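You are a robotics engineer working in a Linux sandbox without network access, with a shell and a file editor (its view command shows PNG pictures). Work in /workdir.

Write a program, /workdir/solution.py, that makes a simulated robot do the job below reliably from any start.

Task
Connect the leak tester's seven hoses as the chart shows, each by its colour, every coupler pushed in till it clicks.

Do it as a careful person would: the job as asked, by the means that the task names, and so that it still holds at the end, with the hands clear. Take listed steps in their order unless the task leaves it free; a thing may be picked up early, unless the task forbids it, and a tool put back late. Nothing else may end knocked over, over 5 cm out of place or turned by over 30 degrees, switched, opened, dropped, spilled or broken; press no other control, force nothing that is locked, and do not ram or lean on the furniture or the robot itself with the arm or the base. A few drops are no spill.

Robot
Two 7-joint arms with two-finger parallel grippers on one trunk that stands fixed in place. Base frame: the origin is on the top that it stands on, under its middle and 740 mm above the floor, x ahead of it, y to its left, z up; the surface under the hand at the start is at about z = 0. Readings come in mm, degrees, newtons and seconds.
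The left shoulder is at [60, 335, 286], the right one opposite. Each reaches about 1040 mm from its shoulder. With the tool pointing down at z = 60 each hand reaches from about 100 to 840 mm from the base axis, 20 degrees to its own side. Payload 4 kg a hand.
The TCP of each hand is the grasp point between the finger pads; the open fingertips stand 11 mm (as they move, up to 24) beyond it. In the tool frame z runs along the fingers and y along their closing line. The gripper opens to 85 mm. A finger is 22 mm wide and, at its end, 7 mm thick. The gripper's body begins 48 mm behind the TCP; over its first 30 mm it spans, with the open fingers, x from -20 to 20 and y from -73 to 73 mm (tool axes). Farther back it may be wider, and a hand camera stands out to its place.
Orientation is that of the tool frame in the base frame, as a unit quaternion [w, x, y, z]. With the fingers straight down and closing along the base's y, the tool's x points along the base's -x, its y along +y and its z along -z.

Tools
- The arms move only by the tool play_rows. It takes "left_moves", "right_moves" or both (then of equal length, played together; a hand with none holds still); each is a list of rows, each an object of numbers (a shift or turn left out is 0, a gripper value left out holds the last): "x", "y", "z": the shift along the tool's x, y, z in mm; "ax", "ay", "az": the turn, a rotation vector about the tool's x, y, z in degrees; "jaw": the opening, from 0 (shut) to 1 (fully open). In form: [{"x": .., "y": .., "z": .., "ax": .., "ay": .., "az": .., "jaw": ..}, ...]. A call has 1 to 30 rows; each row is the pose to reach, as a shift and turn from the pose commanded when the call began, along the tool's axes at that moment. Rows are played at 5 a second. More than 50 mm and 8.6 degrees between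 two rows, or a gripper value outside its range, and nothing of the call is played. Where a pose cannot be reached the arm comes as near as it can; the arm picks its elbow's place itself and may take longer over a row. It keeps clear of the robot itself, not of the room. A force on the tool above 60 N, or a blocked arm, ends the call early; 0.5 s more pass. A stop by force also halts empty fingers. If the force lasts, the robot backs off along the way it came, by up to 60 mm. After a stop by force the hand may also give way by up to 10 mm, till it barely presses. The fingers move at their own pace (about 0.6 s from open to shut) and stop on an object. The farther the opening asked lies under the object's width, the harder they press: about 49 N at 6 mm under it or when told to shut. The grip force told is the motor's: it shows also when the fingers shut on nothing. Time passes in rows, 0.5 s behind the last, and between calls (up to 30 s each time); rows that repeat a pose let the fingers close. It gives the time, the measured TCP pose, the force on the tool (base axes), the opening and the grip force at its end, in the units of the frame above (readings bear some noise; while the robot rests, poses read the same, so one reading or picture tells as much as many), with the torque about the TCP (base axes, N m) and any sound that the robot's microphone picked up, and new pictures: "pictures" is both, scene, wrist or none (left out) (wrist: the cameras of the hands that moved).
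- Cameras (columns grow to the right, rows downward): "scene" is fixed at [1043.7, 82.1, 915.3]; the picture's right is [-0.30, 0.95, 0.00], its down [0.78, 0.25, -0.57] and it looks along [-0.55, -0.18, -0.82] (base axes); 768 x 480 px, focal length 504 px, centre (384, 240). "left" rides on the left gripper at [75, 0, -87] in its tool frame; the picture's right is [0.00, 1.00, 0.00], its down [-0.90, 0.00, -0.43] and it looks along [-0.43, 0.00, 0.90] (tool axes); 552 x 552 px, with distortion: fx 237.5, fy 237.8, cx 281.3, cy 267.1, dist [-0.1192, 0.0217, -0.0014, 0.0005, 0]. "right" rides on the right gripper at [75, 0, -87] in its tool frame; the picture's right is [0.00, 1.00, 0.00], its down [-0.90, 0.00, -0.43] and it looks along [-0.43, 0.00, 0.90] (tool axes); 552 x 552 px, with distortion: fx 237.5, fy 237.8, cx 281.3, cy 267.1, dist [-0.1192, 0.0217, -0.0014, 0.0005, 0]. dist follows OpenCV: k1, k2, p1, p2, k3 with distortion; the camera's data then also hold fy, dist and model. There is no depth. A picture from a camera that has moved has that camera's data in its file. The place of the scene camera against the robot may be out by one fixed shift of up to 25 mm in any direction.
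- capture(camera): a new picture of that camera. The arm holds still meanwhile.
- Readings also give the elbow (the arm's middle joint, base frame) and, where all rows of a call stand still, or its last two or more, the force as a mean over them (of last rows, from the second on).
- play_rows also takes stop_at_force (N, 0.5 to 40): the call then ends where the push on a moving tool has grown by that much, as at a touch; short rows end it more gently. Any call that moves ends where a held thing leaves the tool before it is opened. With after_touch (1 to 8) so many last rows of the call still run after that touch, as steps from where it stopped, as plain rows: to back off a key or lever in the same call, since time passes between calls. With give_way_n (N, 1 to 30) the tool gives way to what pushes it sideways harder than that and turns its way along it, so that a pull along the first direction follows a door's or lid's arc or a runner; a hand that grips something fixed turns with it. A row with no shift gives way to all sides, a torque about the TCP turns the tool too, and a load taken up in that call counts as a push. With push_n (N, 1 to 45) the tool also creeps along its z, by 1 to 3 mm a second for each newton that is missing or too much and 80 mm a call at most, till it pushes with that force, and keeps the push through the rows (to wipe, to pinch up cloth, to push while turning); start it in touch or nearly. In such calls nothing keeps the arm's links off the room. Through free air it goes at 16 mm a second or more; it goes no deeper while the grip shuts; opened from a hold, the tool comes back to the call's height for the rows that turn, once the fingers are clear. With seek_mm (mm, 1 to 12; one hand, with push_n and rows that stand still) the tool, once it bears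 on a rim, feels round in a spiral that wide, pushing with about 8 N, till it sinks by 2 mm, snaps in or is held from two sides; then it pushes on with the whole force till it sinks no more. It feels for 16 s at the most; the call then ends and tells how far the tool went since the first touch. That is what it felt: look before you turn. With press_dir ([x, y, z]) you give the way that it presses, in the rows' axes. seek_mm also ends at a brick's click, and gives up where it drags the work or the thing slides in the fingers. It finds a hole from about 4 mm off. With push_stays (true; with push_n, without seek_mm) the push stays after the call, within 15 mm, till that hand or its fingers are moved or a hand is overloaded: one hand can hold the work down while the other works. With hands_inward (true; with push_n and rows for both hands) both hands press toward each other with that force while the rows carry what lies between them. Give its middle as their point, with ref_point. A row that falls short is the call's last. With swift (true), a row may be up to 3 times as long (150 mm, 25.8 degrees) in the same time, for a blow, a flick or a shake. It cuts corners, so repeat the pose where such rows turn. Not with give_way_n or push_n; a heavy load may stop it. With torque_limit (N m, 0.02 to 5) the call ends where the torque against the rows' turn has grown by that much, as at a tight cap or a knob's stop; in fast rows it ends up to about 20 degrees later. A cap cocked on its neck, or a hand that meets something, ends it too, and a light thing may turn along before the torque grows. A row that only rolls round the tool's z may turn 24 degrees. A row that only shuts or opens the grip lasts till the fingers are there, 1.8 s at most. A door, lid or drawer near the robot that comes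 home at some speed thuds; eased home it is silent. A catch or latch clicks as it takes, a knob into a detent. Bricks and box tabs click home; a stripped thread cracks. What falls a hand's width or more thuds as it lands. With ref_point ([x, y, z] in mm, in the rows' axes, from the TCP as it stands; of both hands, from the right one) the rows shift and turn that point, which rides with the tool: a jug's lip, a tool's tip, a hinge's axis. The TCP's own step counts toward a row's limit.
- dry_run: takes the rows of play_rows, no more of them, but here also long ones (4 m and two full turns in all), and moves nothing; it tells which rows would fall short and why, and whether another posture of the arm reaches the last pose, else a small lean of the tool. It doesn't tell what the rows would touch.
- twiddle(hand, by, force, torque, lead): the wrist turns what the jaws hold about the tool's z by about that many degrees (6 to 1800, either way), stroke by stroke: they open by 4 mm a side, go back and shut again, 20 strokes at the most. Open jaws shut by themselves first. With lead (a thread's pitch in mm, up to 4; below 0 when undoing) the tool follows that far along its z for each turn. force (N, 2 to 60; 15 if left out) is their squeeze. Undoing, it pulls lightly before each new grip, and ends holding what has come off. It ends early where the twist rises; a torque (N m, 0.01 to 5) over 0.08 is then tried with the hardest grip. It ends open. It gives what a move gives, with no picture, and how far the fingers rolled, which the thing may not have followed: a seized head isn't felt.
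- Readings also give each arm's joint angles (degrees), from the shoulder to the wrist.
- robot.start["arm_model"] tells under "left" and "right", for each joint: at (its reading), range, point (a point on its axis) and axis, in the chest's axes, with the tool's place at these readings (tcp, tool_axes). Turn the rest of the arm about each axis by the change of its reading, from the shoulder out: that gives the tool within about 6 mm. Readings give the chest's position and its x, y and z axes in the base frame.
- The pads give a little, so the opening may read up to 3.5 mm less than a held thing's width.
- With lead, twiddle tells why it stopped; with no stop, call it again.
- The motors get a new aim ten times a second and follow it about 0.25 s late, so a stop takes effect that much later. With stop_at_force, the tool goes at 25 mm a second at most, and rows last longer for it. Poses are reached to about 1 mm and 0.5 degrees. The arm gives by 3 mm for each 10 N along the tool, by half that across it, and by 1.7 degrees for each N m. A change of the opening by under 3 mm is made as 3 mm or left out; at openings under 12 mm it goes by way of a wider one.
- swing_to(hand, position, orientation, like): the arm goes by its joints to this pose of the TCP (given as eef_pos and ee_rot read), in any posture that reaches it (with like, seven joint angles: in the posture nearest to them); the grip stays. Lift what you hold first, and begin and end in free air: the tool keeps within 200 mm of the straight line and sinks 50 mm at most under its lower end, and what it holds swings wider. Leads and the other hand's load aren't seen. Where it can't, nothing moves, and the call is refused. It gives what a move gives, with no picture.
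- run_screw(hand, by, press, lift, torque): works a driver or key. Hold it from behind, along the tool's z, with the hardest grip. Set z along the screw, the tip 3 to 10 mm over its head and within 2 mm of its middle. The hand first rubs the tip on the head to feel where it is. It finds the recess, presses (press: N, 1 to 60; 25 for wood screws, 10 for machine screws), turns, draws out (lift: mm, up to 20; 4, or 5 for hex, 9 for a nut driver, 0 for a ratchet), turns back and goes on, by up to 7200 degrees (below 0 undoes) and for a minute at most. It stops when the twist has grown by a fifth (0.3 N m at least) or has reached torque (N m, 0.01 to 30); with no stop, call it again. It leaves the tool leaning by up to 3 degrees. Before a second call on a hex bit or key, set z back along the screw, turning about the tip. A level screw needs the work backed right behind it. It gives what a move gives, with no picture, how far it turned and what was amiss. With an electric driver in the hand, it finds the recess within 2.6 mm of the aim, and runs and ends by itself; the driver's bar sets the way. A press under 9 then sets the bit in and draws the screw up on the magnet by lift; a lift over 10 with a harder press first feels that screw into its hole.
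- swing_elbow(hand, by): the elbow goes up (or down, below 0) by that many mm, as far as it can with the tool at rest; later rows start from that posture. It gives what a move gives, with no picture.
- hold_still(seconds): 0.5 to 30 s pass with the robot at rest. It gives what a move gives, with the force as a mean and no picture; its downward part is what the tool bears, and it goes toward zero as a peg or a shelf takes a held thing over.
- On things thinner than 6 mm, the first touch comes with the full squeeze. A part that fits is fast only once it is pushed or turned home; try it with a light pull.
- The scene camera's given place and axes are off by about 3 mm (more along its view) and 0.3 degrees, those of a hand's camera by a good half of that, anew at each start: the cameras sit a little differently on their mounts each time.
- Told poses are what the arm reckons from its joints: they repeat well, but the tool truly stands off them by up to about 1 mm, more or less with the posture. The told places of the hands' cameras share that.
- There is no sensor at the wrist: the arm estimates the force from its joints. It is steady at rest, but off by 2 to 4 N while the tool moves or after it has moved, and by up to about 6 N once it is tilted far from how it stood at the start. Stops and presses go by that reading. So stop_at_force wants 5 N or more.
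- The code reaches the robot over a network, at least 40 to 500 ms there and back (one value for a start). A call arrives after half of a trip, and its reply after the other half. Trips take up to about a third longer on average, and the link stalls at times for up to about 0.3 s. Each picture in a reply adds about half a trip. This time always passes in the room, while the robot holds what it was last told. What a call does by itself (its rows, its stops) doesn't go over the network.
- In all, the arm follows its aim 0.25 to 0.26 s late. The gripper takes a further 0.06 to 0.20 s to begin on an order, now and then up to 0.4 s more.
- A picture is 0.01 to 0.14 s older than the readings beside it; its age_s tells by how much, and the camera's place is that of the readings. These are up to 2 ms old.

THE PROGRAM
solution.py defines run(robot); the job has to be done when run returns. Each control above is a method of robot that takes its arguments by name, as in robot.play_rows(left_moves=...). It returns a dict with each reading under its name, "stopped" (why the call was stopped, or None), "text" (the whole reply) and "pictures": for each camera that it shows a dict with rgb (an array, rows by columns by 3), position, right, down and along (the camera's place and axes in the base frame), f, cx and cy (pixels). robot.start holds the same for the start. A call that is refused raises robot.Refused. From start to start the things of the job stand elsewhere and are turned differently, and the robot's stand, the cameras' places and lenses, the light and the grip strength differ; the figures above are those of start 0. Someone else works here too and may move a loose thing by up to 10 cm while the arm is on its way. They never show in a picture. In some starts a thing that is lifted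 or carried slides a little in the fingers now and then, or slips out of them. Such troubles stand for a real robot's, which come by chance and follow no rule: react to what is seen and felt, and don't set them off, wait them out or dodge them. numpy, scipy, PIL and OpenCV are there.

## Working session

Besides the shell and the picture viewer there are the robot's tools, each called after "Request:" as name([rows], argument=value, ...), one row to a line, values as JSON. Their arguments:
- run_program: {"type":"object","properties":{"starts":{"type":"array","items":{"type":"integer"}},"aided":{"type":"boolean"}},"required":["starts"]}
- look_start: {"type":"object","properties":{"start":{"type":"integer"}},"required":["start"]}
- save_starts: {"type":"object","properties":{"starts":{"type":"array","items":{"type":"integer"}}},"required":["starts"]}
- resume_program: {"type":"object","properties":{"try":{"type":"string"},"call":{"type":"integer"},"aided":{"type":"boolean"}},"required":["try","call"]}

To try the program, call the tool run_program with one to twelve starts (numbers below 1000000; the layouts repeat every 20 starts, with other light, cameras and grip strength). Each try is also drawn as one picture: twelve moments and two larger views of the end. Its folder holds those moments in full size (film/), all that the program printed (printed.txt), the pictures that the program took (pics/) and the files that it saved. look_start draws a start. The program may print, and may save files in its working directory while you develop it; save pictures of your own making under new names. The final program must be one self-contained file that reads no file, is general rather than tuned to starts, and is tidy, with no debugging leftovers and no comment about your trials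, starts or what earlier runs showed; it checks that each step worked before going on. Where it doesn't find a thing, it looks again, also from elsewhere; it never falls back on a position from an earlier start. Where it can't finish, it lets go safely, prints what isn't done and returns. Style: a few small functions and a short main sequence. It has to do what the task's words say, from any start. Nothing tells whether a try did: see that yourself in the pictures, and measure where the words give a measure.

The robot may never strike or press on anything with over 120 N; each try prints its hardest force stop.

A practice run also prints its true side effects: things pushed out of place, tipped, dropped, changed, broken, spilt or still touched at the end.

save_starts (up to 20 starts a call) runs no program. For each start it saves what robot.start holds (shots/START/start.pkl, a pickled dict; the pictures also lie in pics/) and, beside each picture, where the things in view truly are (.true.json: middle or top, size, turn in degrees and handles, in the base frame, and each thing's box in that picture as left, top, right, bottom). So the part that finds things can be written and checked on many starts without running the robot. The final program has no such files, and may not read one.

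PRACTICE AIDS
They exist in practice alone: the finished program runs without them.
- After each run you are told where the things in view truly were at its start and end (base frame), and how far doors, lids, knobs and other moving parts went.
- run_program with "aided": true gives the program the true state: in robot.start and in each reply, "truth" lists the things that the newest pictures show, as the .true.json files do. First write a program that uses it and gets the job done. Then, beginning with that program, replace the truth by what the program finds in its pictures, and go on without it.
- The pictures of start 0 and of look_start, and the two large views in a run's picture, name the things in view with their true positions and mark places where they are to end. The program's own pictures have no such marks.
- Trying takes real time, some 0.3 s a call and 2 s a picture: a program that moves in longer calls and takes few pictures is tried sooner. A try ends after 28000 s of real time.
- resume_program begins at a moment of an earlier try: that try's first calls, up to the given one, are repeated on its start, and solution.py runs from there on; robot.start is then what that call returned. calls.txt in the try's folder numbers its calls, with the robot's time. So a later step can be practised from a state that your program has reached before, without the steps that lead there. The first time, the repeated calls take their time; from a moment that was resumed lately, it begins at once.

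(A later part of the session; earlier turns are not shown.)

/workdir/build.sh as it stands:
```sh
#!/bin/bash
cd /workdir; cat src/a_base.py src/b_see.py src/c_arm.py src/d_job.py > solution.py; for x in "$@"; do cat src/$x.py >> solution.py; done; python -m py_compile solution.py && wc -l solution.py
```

```bash
cd /workdir && sed -n 1,290p src/d_job.py
```

```text
# ---------------------------------------------------------------- looking for the work

def locate_bench(cell):
    """Finds the tester in the three cameras' pictures; while it does not show, the hands rise for a wider look."""
    pictures = cell.reading["pictures"]
    for _ in range(4):
        views = {name: View(picture) for name, picture in pictures.items()}
        bench, score = find_bench(views.values())
        if score > 80:
            return find_bench([views["left"], views["right"]], bench)[0]
        for arm in cell.arms:
            arm.slide(shift(Z, 50) @ arm.aim, stop_at_force=10)
        pictures = {name: cell.call("capture", camera=name)["pictures"][name] for name in pictures}
    raise Setback("the tester is not in sight")


def survey(cell, x, y):
    """Three pictures of the table round this spot, by the arm that gets there most easily."""
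    twist, roll, pitch = grid((-30, 0, 30), range(-45, 46, 15), (-30, -15, 0, 15)).T
    places = pose([(0, 45, 0), (0, 0, 0), (0, -45, 0)]) @ turn(Y, [0, 18, 0]) @ shift(Z, [-190, -205, -190])
    tools = cell.bench @ pose((x, y, 0)) @ leaning(twist, roll, pitch)[:, None] @ places
    costs = np.array([arm.posture(tools)[0] + 4 * arm.parked for arm in cell.arms])
    costs += (twist / 30) ** 2 + (roll / 15) ** 2 + (pitch / 20) ** 2
    arm, best = np.unravel_index(costs.argmin(), costs.shape)
    arm, views = cell.arms[arm], []
    arm.go(*tools[best])
    for tool in tools[best]:
        if views:
            arm.slide(tool, 35)
        views.append(arm.look())
    return views


def sits_in(cell, frame, port):
    """Whether a coupler at this frame is in the port, home or not."""
    local = inv(cell.mouth(port)) @ frame
    return local[0, 3] < NOSE + 6 and norm(local[1:3, 3]) < 13 and local[0, 0] > .8


def assign(cell, views, colour, frames, vacant):
    """Which coupler goes into which port: each to its own side of the hose's bend, unless it sits in a port."""
    if len(frames) == 2:
        first, second = (inv(cell.bench) @ follow_hose(views, colour, frame)[0][5] for frame in frames)
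        ports = vacant if np.cross((first + second)[:3, 0], (second - first)[:3, 3])[2] > 0 else vacant[::-1]
    else:
        ports = sorted(vacant, key=lambda port: norm((cell.mouth(port) - frames[0])[:3, 3]))
    if any(sits_in(cell, frame, port) for frame, port in zip(frames, ports[::-1])):
        ports = ports[::-1]
    return dict(zip(ports, frames))


class End:
    """One end of a hose: where the pictures show its coupler and its mate, and the port that it goes into."""

    def __init__(self, cell, views, colour, port, frames):
        other, frame = sum(CHART[colour]) - port, frames[port]
        self.views, self.colour, self.port, self.side = views, colour, port, np.sign(port - other)
        self.mate = (inv(cell.bench) @ frames[other])[:3, 3] if other in frames else PORTS[other] + (NOSE - NIPPLE) * X
        self.seated = sits_in(cell, frame, port)
        self.frame = pose(np.r_[frame[:2, 3], PORTS[port, 2]], cell.bench[:3, :3]) if self.seated else frame

    def other_hoses(self, points):
        """How surely another hose is at each point. The end's own brass nut is not taken for the yellow hose."""
        nut, eyes = (self.frame @ shift(X, -19))[:3, 3], [view.pose[:3, 3] for view in self.views]
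        off_nut = np.max([norm(np.cross(unit(points - eye), nut - eye), axis=-1) for eye in eyes], 0) > 14
        return np.maximum(occupied(self.views, points, self.colour, "steel", "yellow"),
                          occupied(self.views, points, self.colour, "steel") * off_nut)


def find_ends(cell, colour):
    """The ends of this hose that are still to be plugged in, looked for from up to five places."""
    vacant = [port for port in CHART[colour] if port not in cell.plugged]
    middle = PORTS[list(CHART[colour]), 1].mean()
    for look, (x, y) in enumerate(((55, -10), (130, -10), (70, -170), (70, 150), (55, -40))):
        x, y = (x, np.clip(middle + y, 0, 730)) + cell.random.uniform(-1, 1, 2) * (8, 15)
        views = survey(cell, x, y)
        frames = find_couplers(views, cell.bench, colour)[:len(vacant)]
        note_found(cell, colour, frames)
        if len(frames) == len(vacant) or frames and look:
            frames = assign(cell, views, colour, frames, vacant)
            return [End(cell, views, colour, port, frames) for port in frames]
    return []


def plugged_end(cell, colour, port):
    """The end of this hose that is home in this port."""
    views = survey(cell, 55, PORTS[list(CHART[colour]), 1].mean())
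    return End(cell, views, colour, port, {port: cell.mouth(port) @ shift(X, NOSE - NIPPLE)})


# ---------------------------------------------------------------- planning

# Ways to grip: twist, roll, pitch, and the place where the fingers come down.
# Places 0 and 1 are at the coupler's nose, then comes the sleeve, and the others lie along the hose.
SLEEVE = 2
TO_PLUG = grid([0], (-4, 0, 4), (0, 5, 10, 15, 25, 35), range(10))
TO_SHIFT = grid((-25, 0, 25, 155, 180, 205), [0], range(-50, 41, 10), range(SLEEVE, 10))
IN_PORT = grid([0], range(-48, 49, 8), (0, 5, 10, 20, 30, 40), [SLEEVE])
TIP_CORNERS = grid((-11, 11), (-21, 21), [FINGERTIP])

Grip = namedtuple("Grip", "cost arm way on_sleeve")

# What to do with a hose as one try after another fails.
PURPOSES = ("plug", "plug", "shift", "plug", "haul")


def above_table(tools):
    """These tool poses, drawn back as far as the fingertips need to clear the table."""
    lowest = apply(tools, TIP_CORNERS)[..., 2].min(-1)
    return tools @ shift(Z, (1.2 - lowest).clip(0) / tools[..., 2, 2].clip(max=-.3))


def grip_tools(frames, grips):
    """The tool poses for these ways to grip at these frames, with the fingertips past the axis."""
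    twist, roll, pitch, _ = grips.T
    along = -np.cos(np.radians(twist)) * np.sign(pitch) * (np.abs(pitch) - 10).clip(0) / 4
    return above_table(frames @ shift(X, along) @ leaning(twist, roll, pitch) @ shift(Z, 10 - FINGERTIP))


def with_hover(tools):
    return np.stack([tools @ shift(Z, -HOVER), tools], -3)


def crowding(views, tools, opening):
    """From 0 to 1, how surely something lies where the fingertips would come down and shut."""
    x, side, part, up = grid(range(-12, 13, 2), (-1, 1), np.linspace(0, 1, 6), (2, 8)).T
    y = side * (11.5 + part * (np.reshape(opening, (-1, 1)) / 2 - 4))
    points = apply(tools, np.stack(np.broadcast_arrays(x, y, FINGERTIP - up), -1))
    return 1 - np.exp(-15 * occupied(views, points).mean(1))


def hindrance(end, tools):
    """The cost of what the open fingers would land on, and of the other hoses that they would take between them."""
    nudged = (tools[:, None] @ shift(X, [-3, 0, 3])).reshape(-1, 4, 4)
    above = apply(tools, grid(range(-12, 13, 4), (-20, -17, -14, 14, 17, 20), range(-44, 1, 4)))
    between = apply(tools, grid(range(-12, 13, 4), range(-10, 11, 2), range(-44, 21, 4)))
    return (10 * crowding(end.views, nudged, OPENING - 6).reshape(-1, 3).min(1)
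            + 100 * occupied(end.views, above).mean(1) + 150 * end.other_hoses(between).mean(1))


def plan_plug(arm, port, holds):
    """For each way of holding: the cost of plugging into the port, and the best roll about the port's axis."""
    rolls = np.arange(-45, 46, 9.)
    stations = arm.cell.mouth(port) @ pose([(NOSE + STANDOFF, 0, 35), (NOSE - NIPPLE, 0, 0)])
    tools = stations @ (turn(X, rolls)[:, None] @ holds[:, None, None])
    cost = arm.posture(tools.reshape(-1, 2, 4, 4), 1)[0].reshape(len(holds), -1) + (rolls / 24) ** 2
    return cost.min(1), rolls[cost.argmin(1)]


def plan_grip(cell, end, grips, daring):
    """The best of these ways to grip, with the tool poses from where the fingers come down to where they shut."""
    twist, roll, pitch, entry = *grips.T[:3], grips[:, 3].astype(int)
    goal = np.full_like(entry, SLEEVE) if grips is TO_PLUG else entry
    hose, clarity = follow_hose(end.views, end.colour, end.frame)
    places, sure = np.r_[end.frame @ shift(X, [-32, -16]), hose], np.r_[1, 1, 1, np.minimum.accumulate(clarity)]
    first, last = grip_tools(places[entry], grips), grip_tools(places[goal], grips)
    cost = hindrance(end, first) + 2 * (entry != goal) + np.abs(entry - SLEEVE) / 2 + np.abs(pitch - 10) / 12
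    cost += (roll / (30 if end.seated else 5)) ** 2 + 4 * np.sin(np.radians(twist)) ** 2 + (np.abs(twist) > 90)
    cost += 40 * (.45 - sure[entry]).clip(0) + daring * cell.random.random(len(grips))
    tools = np.concatenate([with_hover(first), with_hover(last)], 1) if grips is TO_PLUG else with_hover(last)
    costs = np.array([cost + arm.posture(tools, 4 * end.seated)[0] + 2 * arm.parked for arm in cell.arms])
    if grips is TO_PLUG:
        holds = inv(end.frame) @ last[entry == SLEEVE]
        costs += [plan_plug(arm, end.port, holds)[0].repeat(len(places)) for arm in cell.arms]
    arm, best = np.unravel_index(costs.argmin(), costs.shape)
    note("plan", end.port, len(grips), cell.arms[arm].name[0], costs.min(1), grips[best].astype(int) - (0, 0, 0, 2), "crowd %.1f" % hindrance(end, first[[best]])[0])
    passed = np.linspace(entry[best], goal[best], 1 + abs(entry[best] - goal[best])).astype(int)
    way = grip_tools(places[passed], grips[[best]])
    return Grip(costs.min(), cell.arms[arm], way, goal[best] == SLEEVE)


def knock_on(cell, end):
    """The cost of where plugging this end first would leave its mate: under a plugged coupler, or close beside it."""
    spread = end.side * (PORTS[end.port, 1] - end.mate[1])
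    landing = PORTS[end.port, 1] - end.side * max(spread, 70)
    return 15 * sum(np.exp(-((landing - PORTS[port, 1]) / 35) ** 2) for port in cell.plugged) + max(0, 115 - spread) / 12


def easiest(cell, ends, daring):
    """The end that is best plugged in next, and its grip."""
    plans = [(end, plan_grip(cell, end, IN_PORT if end.seated else TO_PLUG, daring)) for end in ends]
    ranks = [min(grip.cost, 25) + knock_on(cell, end) + 2 * daring * cell.random.random() - 99 * end.seated
             for end, grip in plans]
    return plans[np.argmin(ranks)]


def choose(cell, colour, tries):
    """An end of this hose, its grip and the purpose. A hose that hides an end is hauled out by the other one."""
    ends, plugged = find_ends(cell, colour), cell.plugged.intersection(CHART[colour])
    rounds, step = divmod(tries, len(PURPOSES))
    purpose, daring = "haul" if not tries and len(ends) + len(plugged) < 2 else PURPOSES[step], 2 * step + rounds
    if ends:
        end, grip = easiest(cell, ends, daring)
        if np.isfinite(grip.cost) and (end.seated or purpose == "plug"):
            return end, grip, "plug"
        grip = plan_grip(cell, end, TO_SHIFT, daring)
        if np.isfinite(grip.cost) and not (plugged and purpose == "haul"):
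            return end, grip, "haul" if purpose == "haul" else "shift"
    for port in plugged:
        end = plugged_end(cell, colour, port)
        grip = plan_grip(cell, end, IN_PORT, rounds)
        if np.isfinite(grip.cost):
            return end, grip, "haul"
    raise Setback("no coupler is in sight and within reach")


def plan_draw(arm, end):
    """The tool pose from which the held coupler's nose can rise without taking another hose along."""
    back, side = grid((0, 25, 40, 55, 70), (0, -20, 20)).T
    flat = level(end.frame, end.frame[2, 3])
    moves = pose(np.c_[back, side, 0 * back] @ flat[:3, :3].T)
    column = apply(moves @ flat, grid(range(-42, -9, 4), range(-12, 13, 4), range(10, 60, 3)))
    tools = shift(Z, 6) @ moves @ arm.aim
    cost = 6 * (1 - np.exp(-100 * end.other_hoses(column).mean(1))) + np.abs(back - 25) / 15 + np.abs(side) / 12
    cost += (arm.posture(tools[:, None])[0] - 5).clip(0)
    note("draw", back[cost.argmin()], side[cost.argmin()], (200 * end.other_hoses(column).mean(1)[[3, cost.argmin()]]))
    return tools[cost.argmin()]


def table_spots(arm, hold, xs, ys):
    """Places for the held end: x, y and heading in the bench frame, the coupler's frames and the tool poses."""
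    now = heading(inv(arm.cell.bench) @ arm.pose() @ inv(hold))
    x, y, yaw = grid(xs, ys, np.arange(-50, 51, 25).clip(now - 90, now + 90)).T
    frames = arm.cell.bench @ pose(np.c_[x, y, 0 * x + AXIS_HEIGHT]) @ turn(Z, yaw)
    return x, y, yaw, frames, shift(Z, 2 - apply(frames @ hold, TIP_CORNERS)[..., 2].min(1)) @ frames @ hold


def plan_lay_down(arm, end, hold):
    """The tool pose that lays the held end on a free spot, within reach and on its own side of its mate."""
    cell, tool, view = arm.cell, arm.pose(), end.views[0]
    here = inv(cell.bench) @ tool @ inv(hold)
    x, y, yaw, frames, tools = table_spots(arm, hold, range(75, 200, 15), here[1, 3] + np.arange(-90, 91, 15))
    around = apply(frames, grid(range(-36, 30, 4), range(-26, 27, 4), (-4, 2, 14, 26, 38)))
    way = np.linspace(tool[:3, 3], tools[:, :3, 3], 12, axis=1)[:, :, None] * (1, 1, 0)
    way = (way + grid((-8, 0, 8), (-8, 0, 8), (30, 42))).reshape(len(x), -1, 3)
    cost = 80 * occupied(end.views, around, end.colour).mean(1) + 20 * occupied(end.views, way, end.colour).mean(1)
    cost += 2 * view.sample(1 - view.seen, around).mean(1) + np.hypot(x - here[0, 3], y - here[1, 3]) / 60
    cost += (60 - end.side * (y - end.mate[1])).clip(0) / 5
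    cost += (np.hypot(x - end.mate[0], y - end.mate[1]) - 150).clip(0) / 25
    cost += np.abs(yaw + 15 * end.side) / 50 + np.abs(yaw - heading(here)) / 80 + np.abs(x - 100) / 100
    best, usual = np.argsort(cost)[:250], leaning(0, 0, 3) @ shift(Z, -17)
    cost = cost[best] + arm.posture(np.stack([tool + 0 * tools[best], tools[best]], 1))[0].clip(max=99)
    plugging = np.array([plan_plug(each, end.port, usual[None])[0].clip(max=99) for each in cell.arms])
    taking = [each.posture(with_hover(frames[best] @ usual))[0] for each in cell.arms]
    cost += (taking + plugging - plugging.min()).min(0).clip(max=x[best] / 10)
    note("lay down", x[best[cost.argmin()]], y[best[cost.argmin()]].round(), yaw[best[cost.argmin()]], cost.min().round(1))
    return tools[best[cost.argmin()]]


def plan_haul(arm, end, hold):
    """Two tool poses: one high enough to draw the whole hose out of the others, one that lays it in the open."""
    middle = PORTS[end.port, 1]
    x, y, yaw, frames, tools = table_spots(arm, hold, (120, 145, 170), middle + np.arange(-150, 151, 25))
    room = apply(frames, grid(range(-40, 110, 4), np.arange(-40, 41, 4) - 20 * end.side, (-4, 10, 24)))
    cost = 100 * occupied(end.views, room, end.colour).mean(1) + np.abs(y - middle) / 60 + np.abs(yaw) / 30
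    spot, height, roll = grid(np.argsort(cost)[:40], (200, 260, 320), range(-45, 46, 15)).T
    spot = spot.astype(int)
    tops = frames[spot] @ pose(np.c_[0 * roll + 20, 0 * roll, height]) @ turn(X, roll) @ hold
    cost = cost[spot] + arm.posture(np.stack([arm.pose() + 0 * tops, tops, tools[spot]], 1))[0]
    best = (cost + (roll / 45) ** 2 - height / 20 + arm.cell.random.random(len(spot))).argmin()
    note("haul", x[spot[best]], y[spot[best]], yaw[spot[best]], height[best], roll[best], cost[best].round(1))
    return tops[best], tools[spot[best]]


# ---------------------------------------------------------------- taking a coupler and letting it go

def look_closely(arm, colour, frame, slack):
    """The coupler's frame within about this slack of the given one, whether it shows clearly, and the picture."""
    view = arm.look()

    def score(tries):
        return match([view], colour, tries) - (norm((tries - frame)[:, :3, 3], axis=1) / (2.5 * slack)) ** 2

    x, y, yaw = grid(range(-slack, slack + 1, 2), range(-10, 11, 2), (-15, 0, 15)).T
    tries = frame @ shift(X, x) @ shift(Y, y) @ turn(Z, yaw)
    found, clarity = climb(score, tries[score(tries).argmax()], (1, 1, 0, 0, 0, 4))
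    note("hover", (inv(frame) @ found)[:2, 3], round(heading(inv(frame) @ found)), round(clarity, 2))
    return found, clarity > .2, view


def come_down(arm, tool, opening):
    """Sinks with the fingers open round whatever lies at this tool pose."""
    arm.jaws(opening)
    arm.swing(tool @ shift(Z, -62))
    arm.slide(tool, 5, stop_at_force=12)
    if (inv(arm.pose()) @ tool)[2, 3] > 6.5:
        raise Setback("something is in the fingers' way")
    return tool
```

```bash
cd /workdir && sed -n 291,560p src/d_job.py
```

```text
def come_round(arm, end, way, insist):
    """Brings the open fingers round the sleeve by this way, looking as it goes; gives the tool pose aimed at."""
    way = inv(end.frame) @ way
    end.frame, clear, view = look_closely(arm, end.colour, end.frame, 10)
    if not clear and not insist:
        raise Setback("the coupler is no longer where it was")
    tools = above_table(end.frame @ way)
    along, across, narrower = grid((-3, 0, 3), (-2, 0, 2), (0, 4, 8)).T
    entries = tools[0] @ shift(X, along) @ shift(Y, across)
    cost = 4 * crowding([view], entries, OPENING - narrower)
    best = (cost + (along / 6) ** 2 + (np.abs(across) + narrower / 2) ** 2 / 25).argmin()
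    tool = come_down(arm, entries[best], OPENING - narrower[best])
    if len(way) > 1:
        all(arm.slide(tool, 6, stop_at_force=15) for tool in tools[1:])
        note("slid", (inv(tools[-1]) @ arm.pose())[:3, 3], force_in(arm))
        frame, clear, _ = look_closely(arm, end.colour, arm.pose() @ inv(way[-1]), 24)
        end.frame = frame if clear else end.frame
        tool = above_table(end.frame @ way[-1])
        arm.slide(tool, 6, stop_at_force=15)
    return tool


def centred_hold(arm, frame):
    """The tool's pose in the frame of the coupler that it has just centred between its fingers."""
    across = arm.pose()[:3, 1]
    axis = unit(frame[:3, 0] - (frame[:3, 0] @ across) * across)
    origin = frame[:3, 3] - ((frame - arm.pose())[:3, 3] @ across) * across
    side = unit(np.cross(Z, axis))
    return inv(pose(origin, np.c_[axis, side, np.cross(axis, side)])) @ arm.pose()


def take(arm, end, grip, insist):
    """Shuts the fingers on the end; tells whether they hold its sleeve firmly and where they were meant to."""
    tool = come_round(arm, end, grip.way, insist) if grip.on_sleeve else come_down(arm, grip.way[0], OPENING - 4)
    short = (inv(arm.pose()) @ tool)[:3, 3]
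    arm.jaws(0)
    note("shut", short, arm.read("opening"))
    if not 2 < arm.held_width() < 18:
        raise Setback("the fingers have not shut on one coupler or hose")
    return short[2] < 2.5 and abs(short[0]) < 7 and arm.held_width() > 13.5


def lift(arm, end):
    """Draws the held coupler out from under whatever covers it, then lifts it above the ports."""
    arm.slide(plan_draw(arm, end), stop_at_force=15)
    if not arm.slide(shift(Z, max(25, 82 - end.frame[2, 3])) @ arm.aim, stop_at_force=15):
        raise Setback("the hose is caught")


def lay_down(arm, tool):
    """Draws the held end low over the table, under the hanging hoses, to this tool pose."""
    arm.slide(shift(Z, max(0, tool[2, 3] + 18 - arm.aim[2, 3])) @ arm.aim, stop_at_force=15)
    arm.slide(shift(Z, 18) @ tool, 10, stop_at_force=14)
    arm.slide(shift(Z, tool[2, 3] - arm.aim[2, 3]) @ arm.aim, 5, stop_at_force=15)


def let_go(arm):
    """Opens the fingers and rises clear of the hoses, working the hand free if one of them holds it back."""
    if arm.held_width():
        arm.jaws(OPENING)
    for opening in (60, 85, 10) * 4:
        free = arm.slide(arm.aim @ shift(Z, -np.clip(120 - arm.aim[2, 3], 0, 70)), stop_at_force=12)
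        arm.jaws(60 if free else opening)
        if free and arm.slide(shift(Z, max(1, 200 - arm.aim[2, 3])) @ arm.aim, stop_at_force=12):
            return
        slack = 20 * unit(arm.read("contact_force") + 1e-3) + arm.cell.random.normal(0, 12, 3) * (1, 1, 0)
        note("caught", force_in(arm), slack)
        arm.slide(pose(slack) @ arm.aim @ turn(Z, arm.cell.random.normal(0, 15)), stop_at_force=15)


# ---------------------------------------------------------------- plugging in

def line_up(arm, mouth, hold):
    """Brings the held coupler in front of a port's mouth; gives that mouth's frame as seen past the coupler."""
    arm.carry(mouth @ pose((NOSE + STANDOFF, 0, 35)) @ hold, mouth @ shift(X, NOSE - NIPPLE) @ hold, push=1)
    roll = turn(X, np.degrees(np.arctan2(-hold[2, 1], -hold[1, 1])))
    for height in (0, 15):
        arm.swing(mouth @ pose((NOSE + STANDOFF, 0, height)) @ hold)
        if arm.held_width() < 13:
            raise Setback("the coupler has slipped out of the fingers")
        view = arm.look()
        squint = off_centre(view, pose((arm.pose() @ inv(hold))[:3, 3], mouth[:3, :3]) @ roll)
        arm.squints.append(np.median(arm.squints or [0]) + squint)
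        view.pose = view.pose @ shift(X, squint)
        found, score = find_port(view, mouth)
        note("port", (inv(mouth) @ found)[:2, 3], round(score, 2), "squint", arm.squints[-1], "strength", arm.strength(arm.read("joint angles")[None]))
        if score > .35:
            return found
    return mouth


def depth_in(arm, mouth, hold):
    return NOSE - (inv(mouth) @ arm.pose() @ inv(hold))[0, 3]


def feel_for_hole(arm, mouth, hold):
    """Touches the port's rim, then tries spots round its middle till the nipple goes deeper. Gives the rim's depth."""
    depths, start = [], -9
    for y, z in ((0, 6.5), (0, -1), (0, -4), (0, 2), (2.7, -1), (-2.7, -1), (0, -7), (0, 5)):
        arm.swing(mouth @ pose((NOSE - start, y, z)) @ hold)
        arm.play([[]] * (5 if depths else 8), push_n=10, press_dir=(-hold[0, :3]).tolist())
        depths.append(depth_in(arm, mouth, hold))
        note("touch", y, z, *state(arm, mouth, hold))
        start = min(depths) - 4
        if depths[-1] > 17:
            break
        if depths[-1] > min(depths) + 2:
            return min(depths)
    raise Setback("the coupler does not find the hole")


def press(arm, mouth, hold, clicks, rim=-np.inf):
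    """Pushes till a new click is heard: steadily at first, keeping the yielding wrist straight, then in firmer strokes."""
    def straight(step):
        return pose((arm.pose() @ inv(hold))[:3, 3], mouth[:3, :3]) @ pose(step) @ hold

    arm.swing(straight((0, 0, 0)))
    deepest, strokes = depth_in(arm, mouth, hold) + 14, [34, 42, 47, 51, 53]
    for _ in range(16):
        force, lead = arm.read("contact_force") @ mouth[:3, :3], as_row(inv(arm.pose()) @ arm.aim)
        if arm.cell.clicks > clicks or not strokes or depth_in(arm, mouth, hold) > deepest:
            break
        if force[0] < 23 and norm(lead[:3]) < 22:
            arm.slide(arm.aim @ inv(arm.pose()) @ straight(np.r_[-7 if force[0] < 14 else -4, force[1:] / 5]))
        elif depth_in(arm, mouth, hold) < rim + 4.4:
            raise Setback("the coupler bears on the rim")
        else:
            arm.play(np.outer((.4, .8, 1, 1, 1, .3, 0), lead * (strokes.pop(0) / max(force[0], 19) - 1)))
        note("press", *state(arm, mouth, hold), len(strokes))
    arm.swing(straight((0, 0, 0)))
    return arm.cell.clicks > clicks


def stays_in(arm, mouth, hold):
    """Tries the held coupler with a light pull, which draws it out unless it is home."""
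    depth = depth_in(arm, mouth, hold)
    arm.play([[]] * 8, push_n=10, press_dir=hold[0, :3].tolist())
    note("pull", *state(arm, mouth, hold))
    return depth_in(arm, mouth, hold) > depth - 5


def plug_in(arm, end, hold):
    """Takes the held coupler from the table into its port and pushes it; tells whether it clicked."""
    lift(arm, end)
    hold, clicks = turn(X, plan_plug(arm, end.port, hold[None])[1][0]) @ hold, arm.cell.clicks
    mouth = line_up(arm, arm.cell.mouth(end.port), hold)
    try:
        return press(arm, mouth, hold, clicks, feel_for_hole(arm, mouth, hold))
    except Setback:
        arm.swing(mouth @ shift(X, NOSE + STANDOFF) @ hold)
        raise


def push_home(arm, end, hold):
    """Pushes home a coupler that already sits in its port. One that will not go home comes out again."""
    mouth = arm.cell.mouth(end.port)
    if press(arm, mouth, hold, arm.cell.clicks) or stays_in(arm, mouth, hold):
        return True
    arm.slide(mouth @ shift(X, NOSE + 35) @ hold, stop_at_force=15)
    raise Setback("the coupler will not go home")


def unplug(arm, end, hold):
    """Pulls the held coupler straight out of its port."""
    cell, mouth = arm.cell, arm.cell.mouth(end.port)
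    doubted, depth = set(cell.doubted), depth_in(arm, mouth, hold)
    cell.plugged.remove(end.port)
    arm.slide(pose(28 * mouth[:3, 0]) @ arm.aim, 4)
    note("UNPLUG", end.port, *state(arm, mouth, hold))
    cell.doubted = doubted
    if depth_in(arm, mouth, hold) > depth - 20 or not arm.held_width():
        raise Setback("the coupler does not come out")


def haul_out(arm, end, hold):
    """Draws the hose up out of its tangle by the held end and lays it in the open."""
    if end.seated:
        unplug(arm, end, hold)
    else:
        lift(arm, end)
    top, low = plan_haul(arm, end, hold)
    arm.carry(top, low)
    note_scene(arm)
    arm.carry(shift(Z, 18) @ low)
    arm.slide(low, 5, stop_at_force=15)
    note("HAULED")


# ---------------------------------------------------------------- the job

def work_on(arm, end, purpose, firm):
    """Serves the purpose with the held end; tells whether that is home. Failing that, lays it in a better place."""
    hold = centred_hold(arm, end.frame) if purpose == "plug" else inv(level(end.frame, end.frame[2, 3])) @ arm.pose()
    try:
        if purpose == "haul":
            haul_out(arm, end, hold)
            return False
        if purpose == "plug" and end.seated:
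            return push_home(arm, end, hold)
        if purpose == "plug" and firm:
            return plug_in(arm, end, hold)
        raise Setback("the coupler needs another grip")
    except Setback:
        if arm.held_width() and not sits_in(arm.cell, arm.pose() @ inv(hold), end.port):
            lay_down(arm, plan_lay_down(arm, end, hold))
        raise


def connect(cell, colour, tries):
    """One try at one end of a hose, from a new look."""
    end, grip, purpose = choose(cell, colour, tries)
    arm, tool = grip.arm, grip.way[-1]
    arm.go(*with_hover(tool), grip.way[0], tool, push=4 * end.seated)
    try:
        if not work_on(arm, end, purpose, take(arm, end, grip, insist=tries > 0 or end.seated)):
            raise Setback("the coupler has not clicked yet")
        cell.plugged.add(end.port)
        note("PLUGGED", end.port)
    finally:
        let_go(arm)


def connect_all(cell):
    """Works along the tester toward the arm that stands beside it, and comes back to a hose that keeps failing."""
    _, y, _ = max(apply(inv(cell.bench), np.array([arm.shoulder for arm in cell.arms])).tolist())
    order, tries, spent = sorted(CHART, key=CHART.get, reverse=bool(y < PORTS[:, 1].mean())), note_first(), Counter()
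    for _ in range(ATTEMPTS):
        if not cell.unfinished() and cell.doubted:
            cell.plugged.remove(cell.doubted.pop())
        if not cell.unfinished():
            return
        colour = min(cell.unfinished(), key=lambda name: (spent[name] // 25, order.index(name)))
        note("==", colour, tries[colour], cell.reading["time"])
        spent[colour] += 1
        try:
            connect(cell, colour, tries[colour])
            tries[colour] = 0
        except Setback as setback:
            note("!!", setback)
            tries[colour] += 1


def run(robot):
    cell = Cell(robot)
    try:
        cell.bench = locate_bench(cell)
        connect_all(cell)
        for arm in cell.arms:
            arm.park()
    except Setback as setback:
        print("Stopped:", setback)
    print("Not connected: " + ", ".join(cell.unfinished()) if cell.unfinished() else "All seven hoses are connected.")
```

```bash
cd /workdir && ls runs/024_start33 | head -30 && cat sc.py && cat st.py && ./build.sh x_log
```

```text
calls.txt
cap002.pkl
cap004.pkl
cap006.pkl
cap008.pkl
cap010.pkl
cap012.pkl
cap014.pkl
cap051.pkl
cap053.pkl
cap055.pkl
cap057.pkl
cap071.pkl
cap094.pkl
cap096.pkl
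cap098.pkl
cap112.pkl
cap114.pkl
cap116.pkl
cap118.pkl
cap128.pkl
cap145.pkl
cap147.pkl
cap149.pkl
cap151.pkl
cap164.pkl
film
film.png
log.txt
notes.txt
# sc.py run cols crop  -> scenes + middle survey pictures
import sys,glob,re,pickle,cv2,numpy as np
d='runs/'+sys.argv[1];items=[]
for f in glob.glob(d+'/scene*.png'): items.append((int(re.findall(r'(\d+)\.png',f)[0]),cv2.imread(f)[30:450,100:640]))
for m in re.finditer(r'\[(\d+)\] \[(\d+)\] \[(\d+)\]',open(d+'/notes.txt').read()):
    items.append((int(m[2]),pickle.load(open(d+'/cap%03d.pkl'%int(m[2]),'rb'))['pic']['rgb'][0:330,60:484,::-1]))
ims=[]
for k,im in sorted(items,key=lambda i:i[0])[:16]:
    im=cv2.resize(im,(315,245),interpolation=cv2.INTER_AREA);cv2.putText(im,str(k),(3,14),0,.5,(255,0,255),1);ims.append(im)
while len(ims)%4: ims.append(ims[0]*0)
cv2.imwrite('v/a.png',np.vstack([np.hstack(ims[i:i+4]) for i in range(0,len(ims),4)]))
import sys,re,glob
for d in sorted(sum((glob.glob('runs/'+a+'*') for a in sys.argv[1:]),[])):
    o=[]
    for blk in open(d+'/notes.txt').read().split('== ')[1:]:
        col=blk.split()[0]
        r=next((c for k,c in (('PLUGGED','P'),('HAULED','H'),('haul ','X'),('UNPLUG','U'),('on the rim','b'),('not clicked','n'),('not go home','N'),('another grip','r'),('not shut','e'),("fingers' way",'w'),('the hole','h'),('slipped','s'),('in sight','v'),('no longer','m'),('is caught','c'),('out of reach','o'),('was stopped','!')) if k in blk),'?')
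        if not o or o[-1][0]!=col: o.append([col,''])
        o[-1][1]+=r
    L=open(d+'/log.txt').read()
    print(d[5:].replace('start',''),' '.join(c[:3]+':'+s for c,s in o if s!='PP'),*[w.upper()+str(L.count(w)) for w in ('leant','pop','thud','REFUSED','passed its limit') if w in L])
1136 solution.py
```

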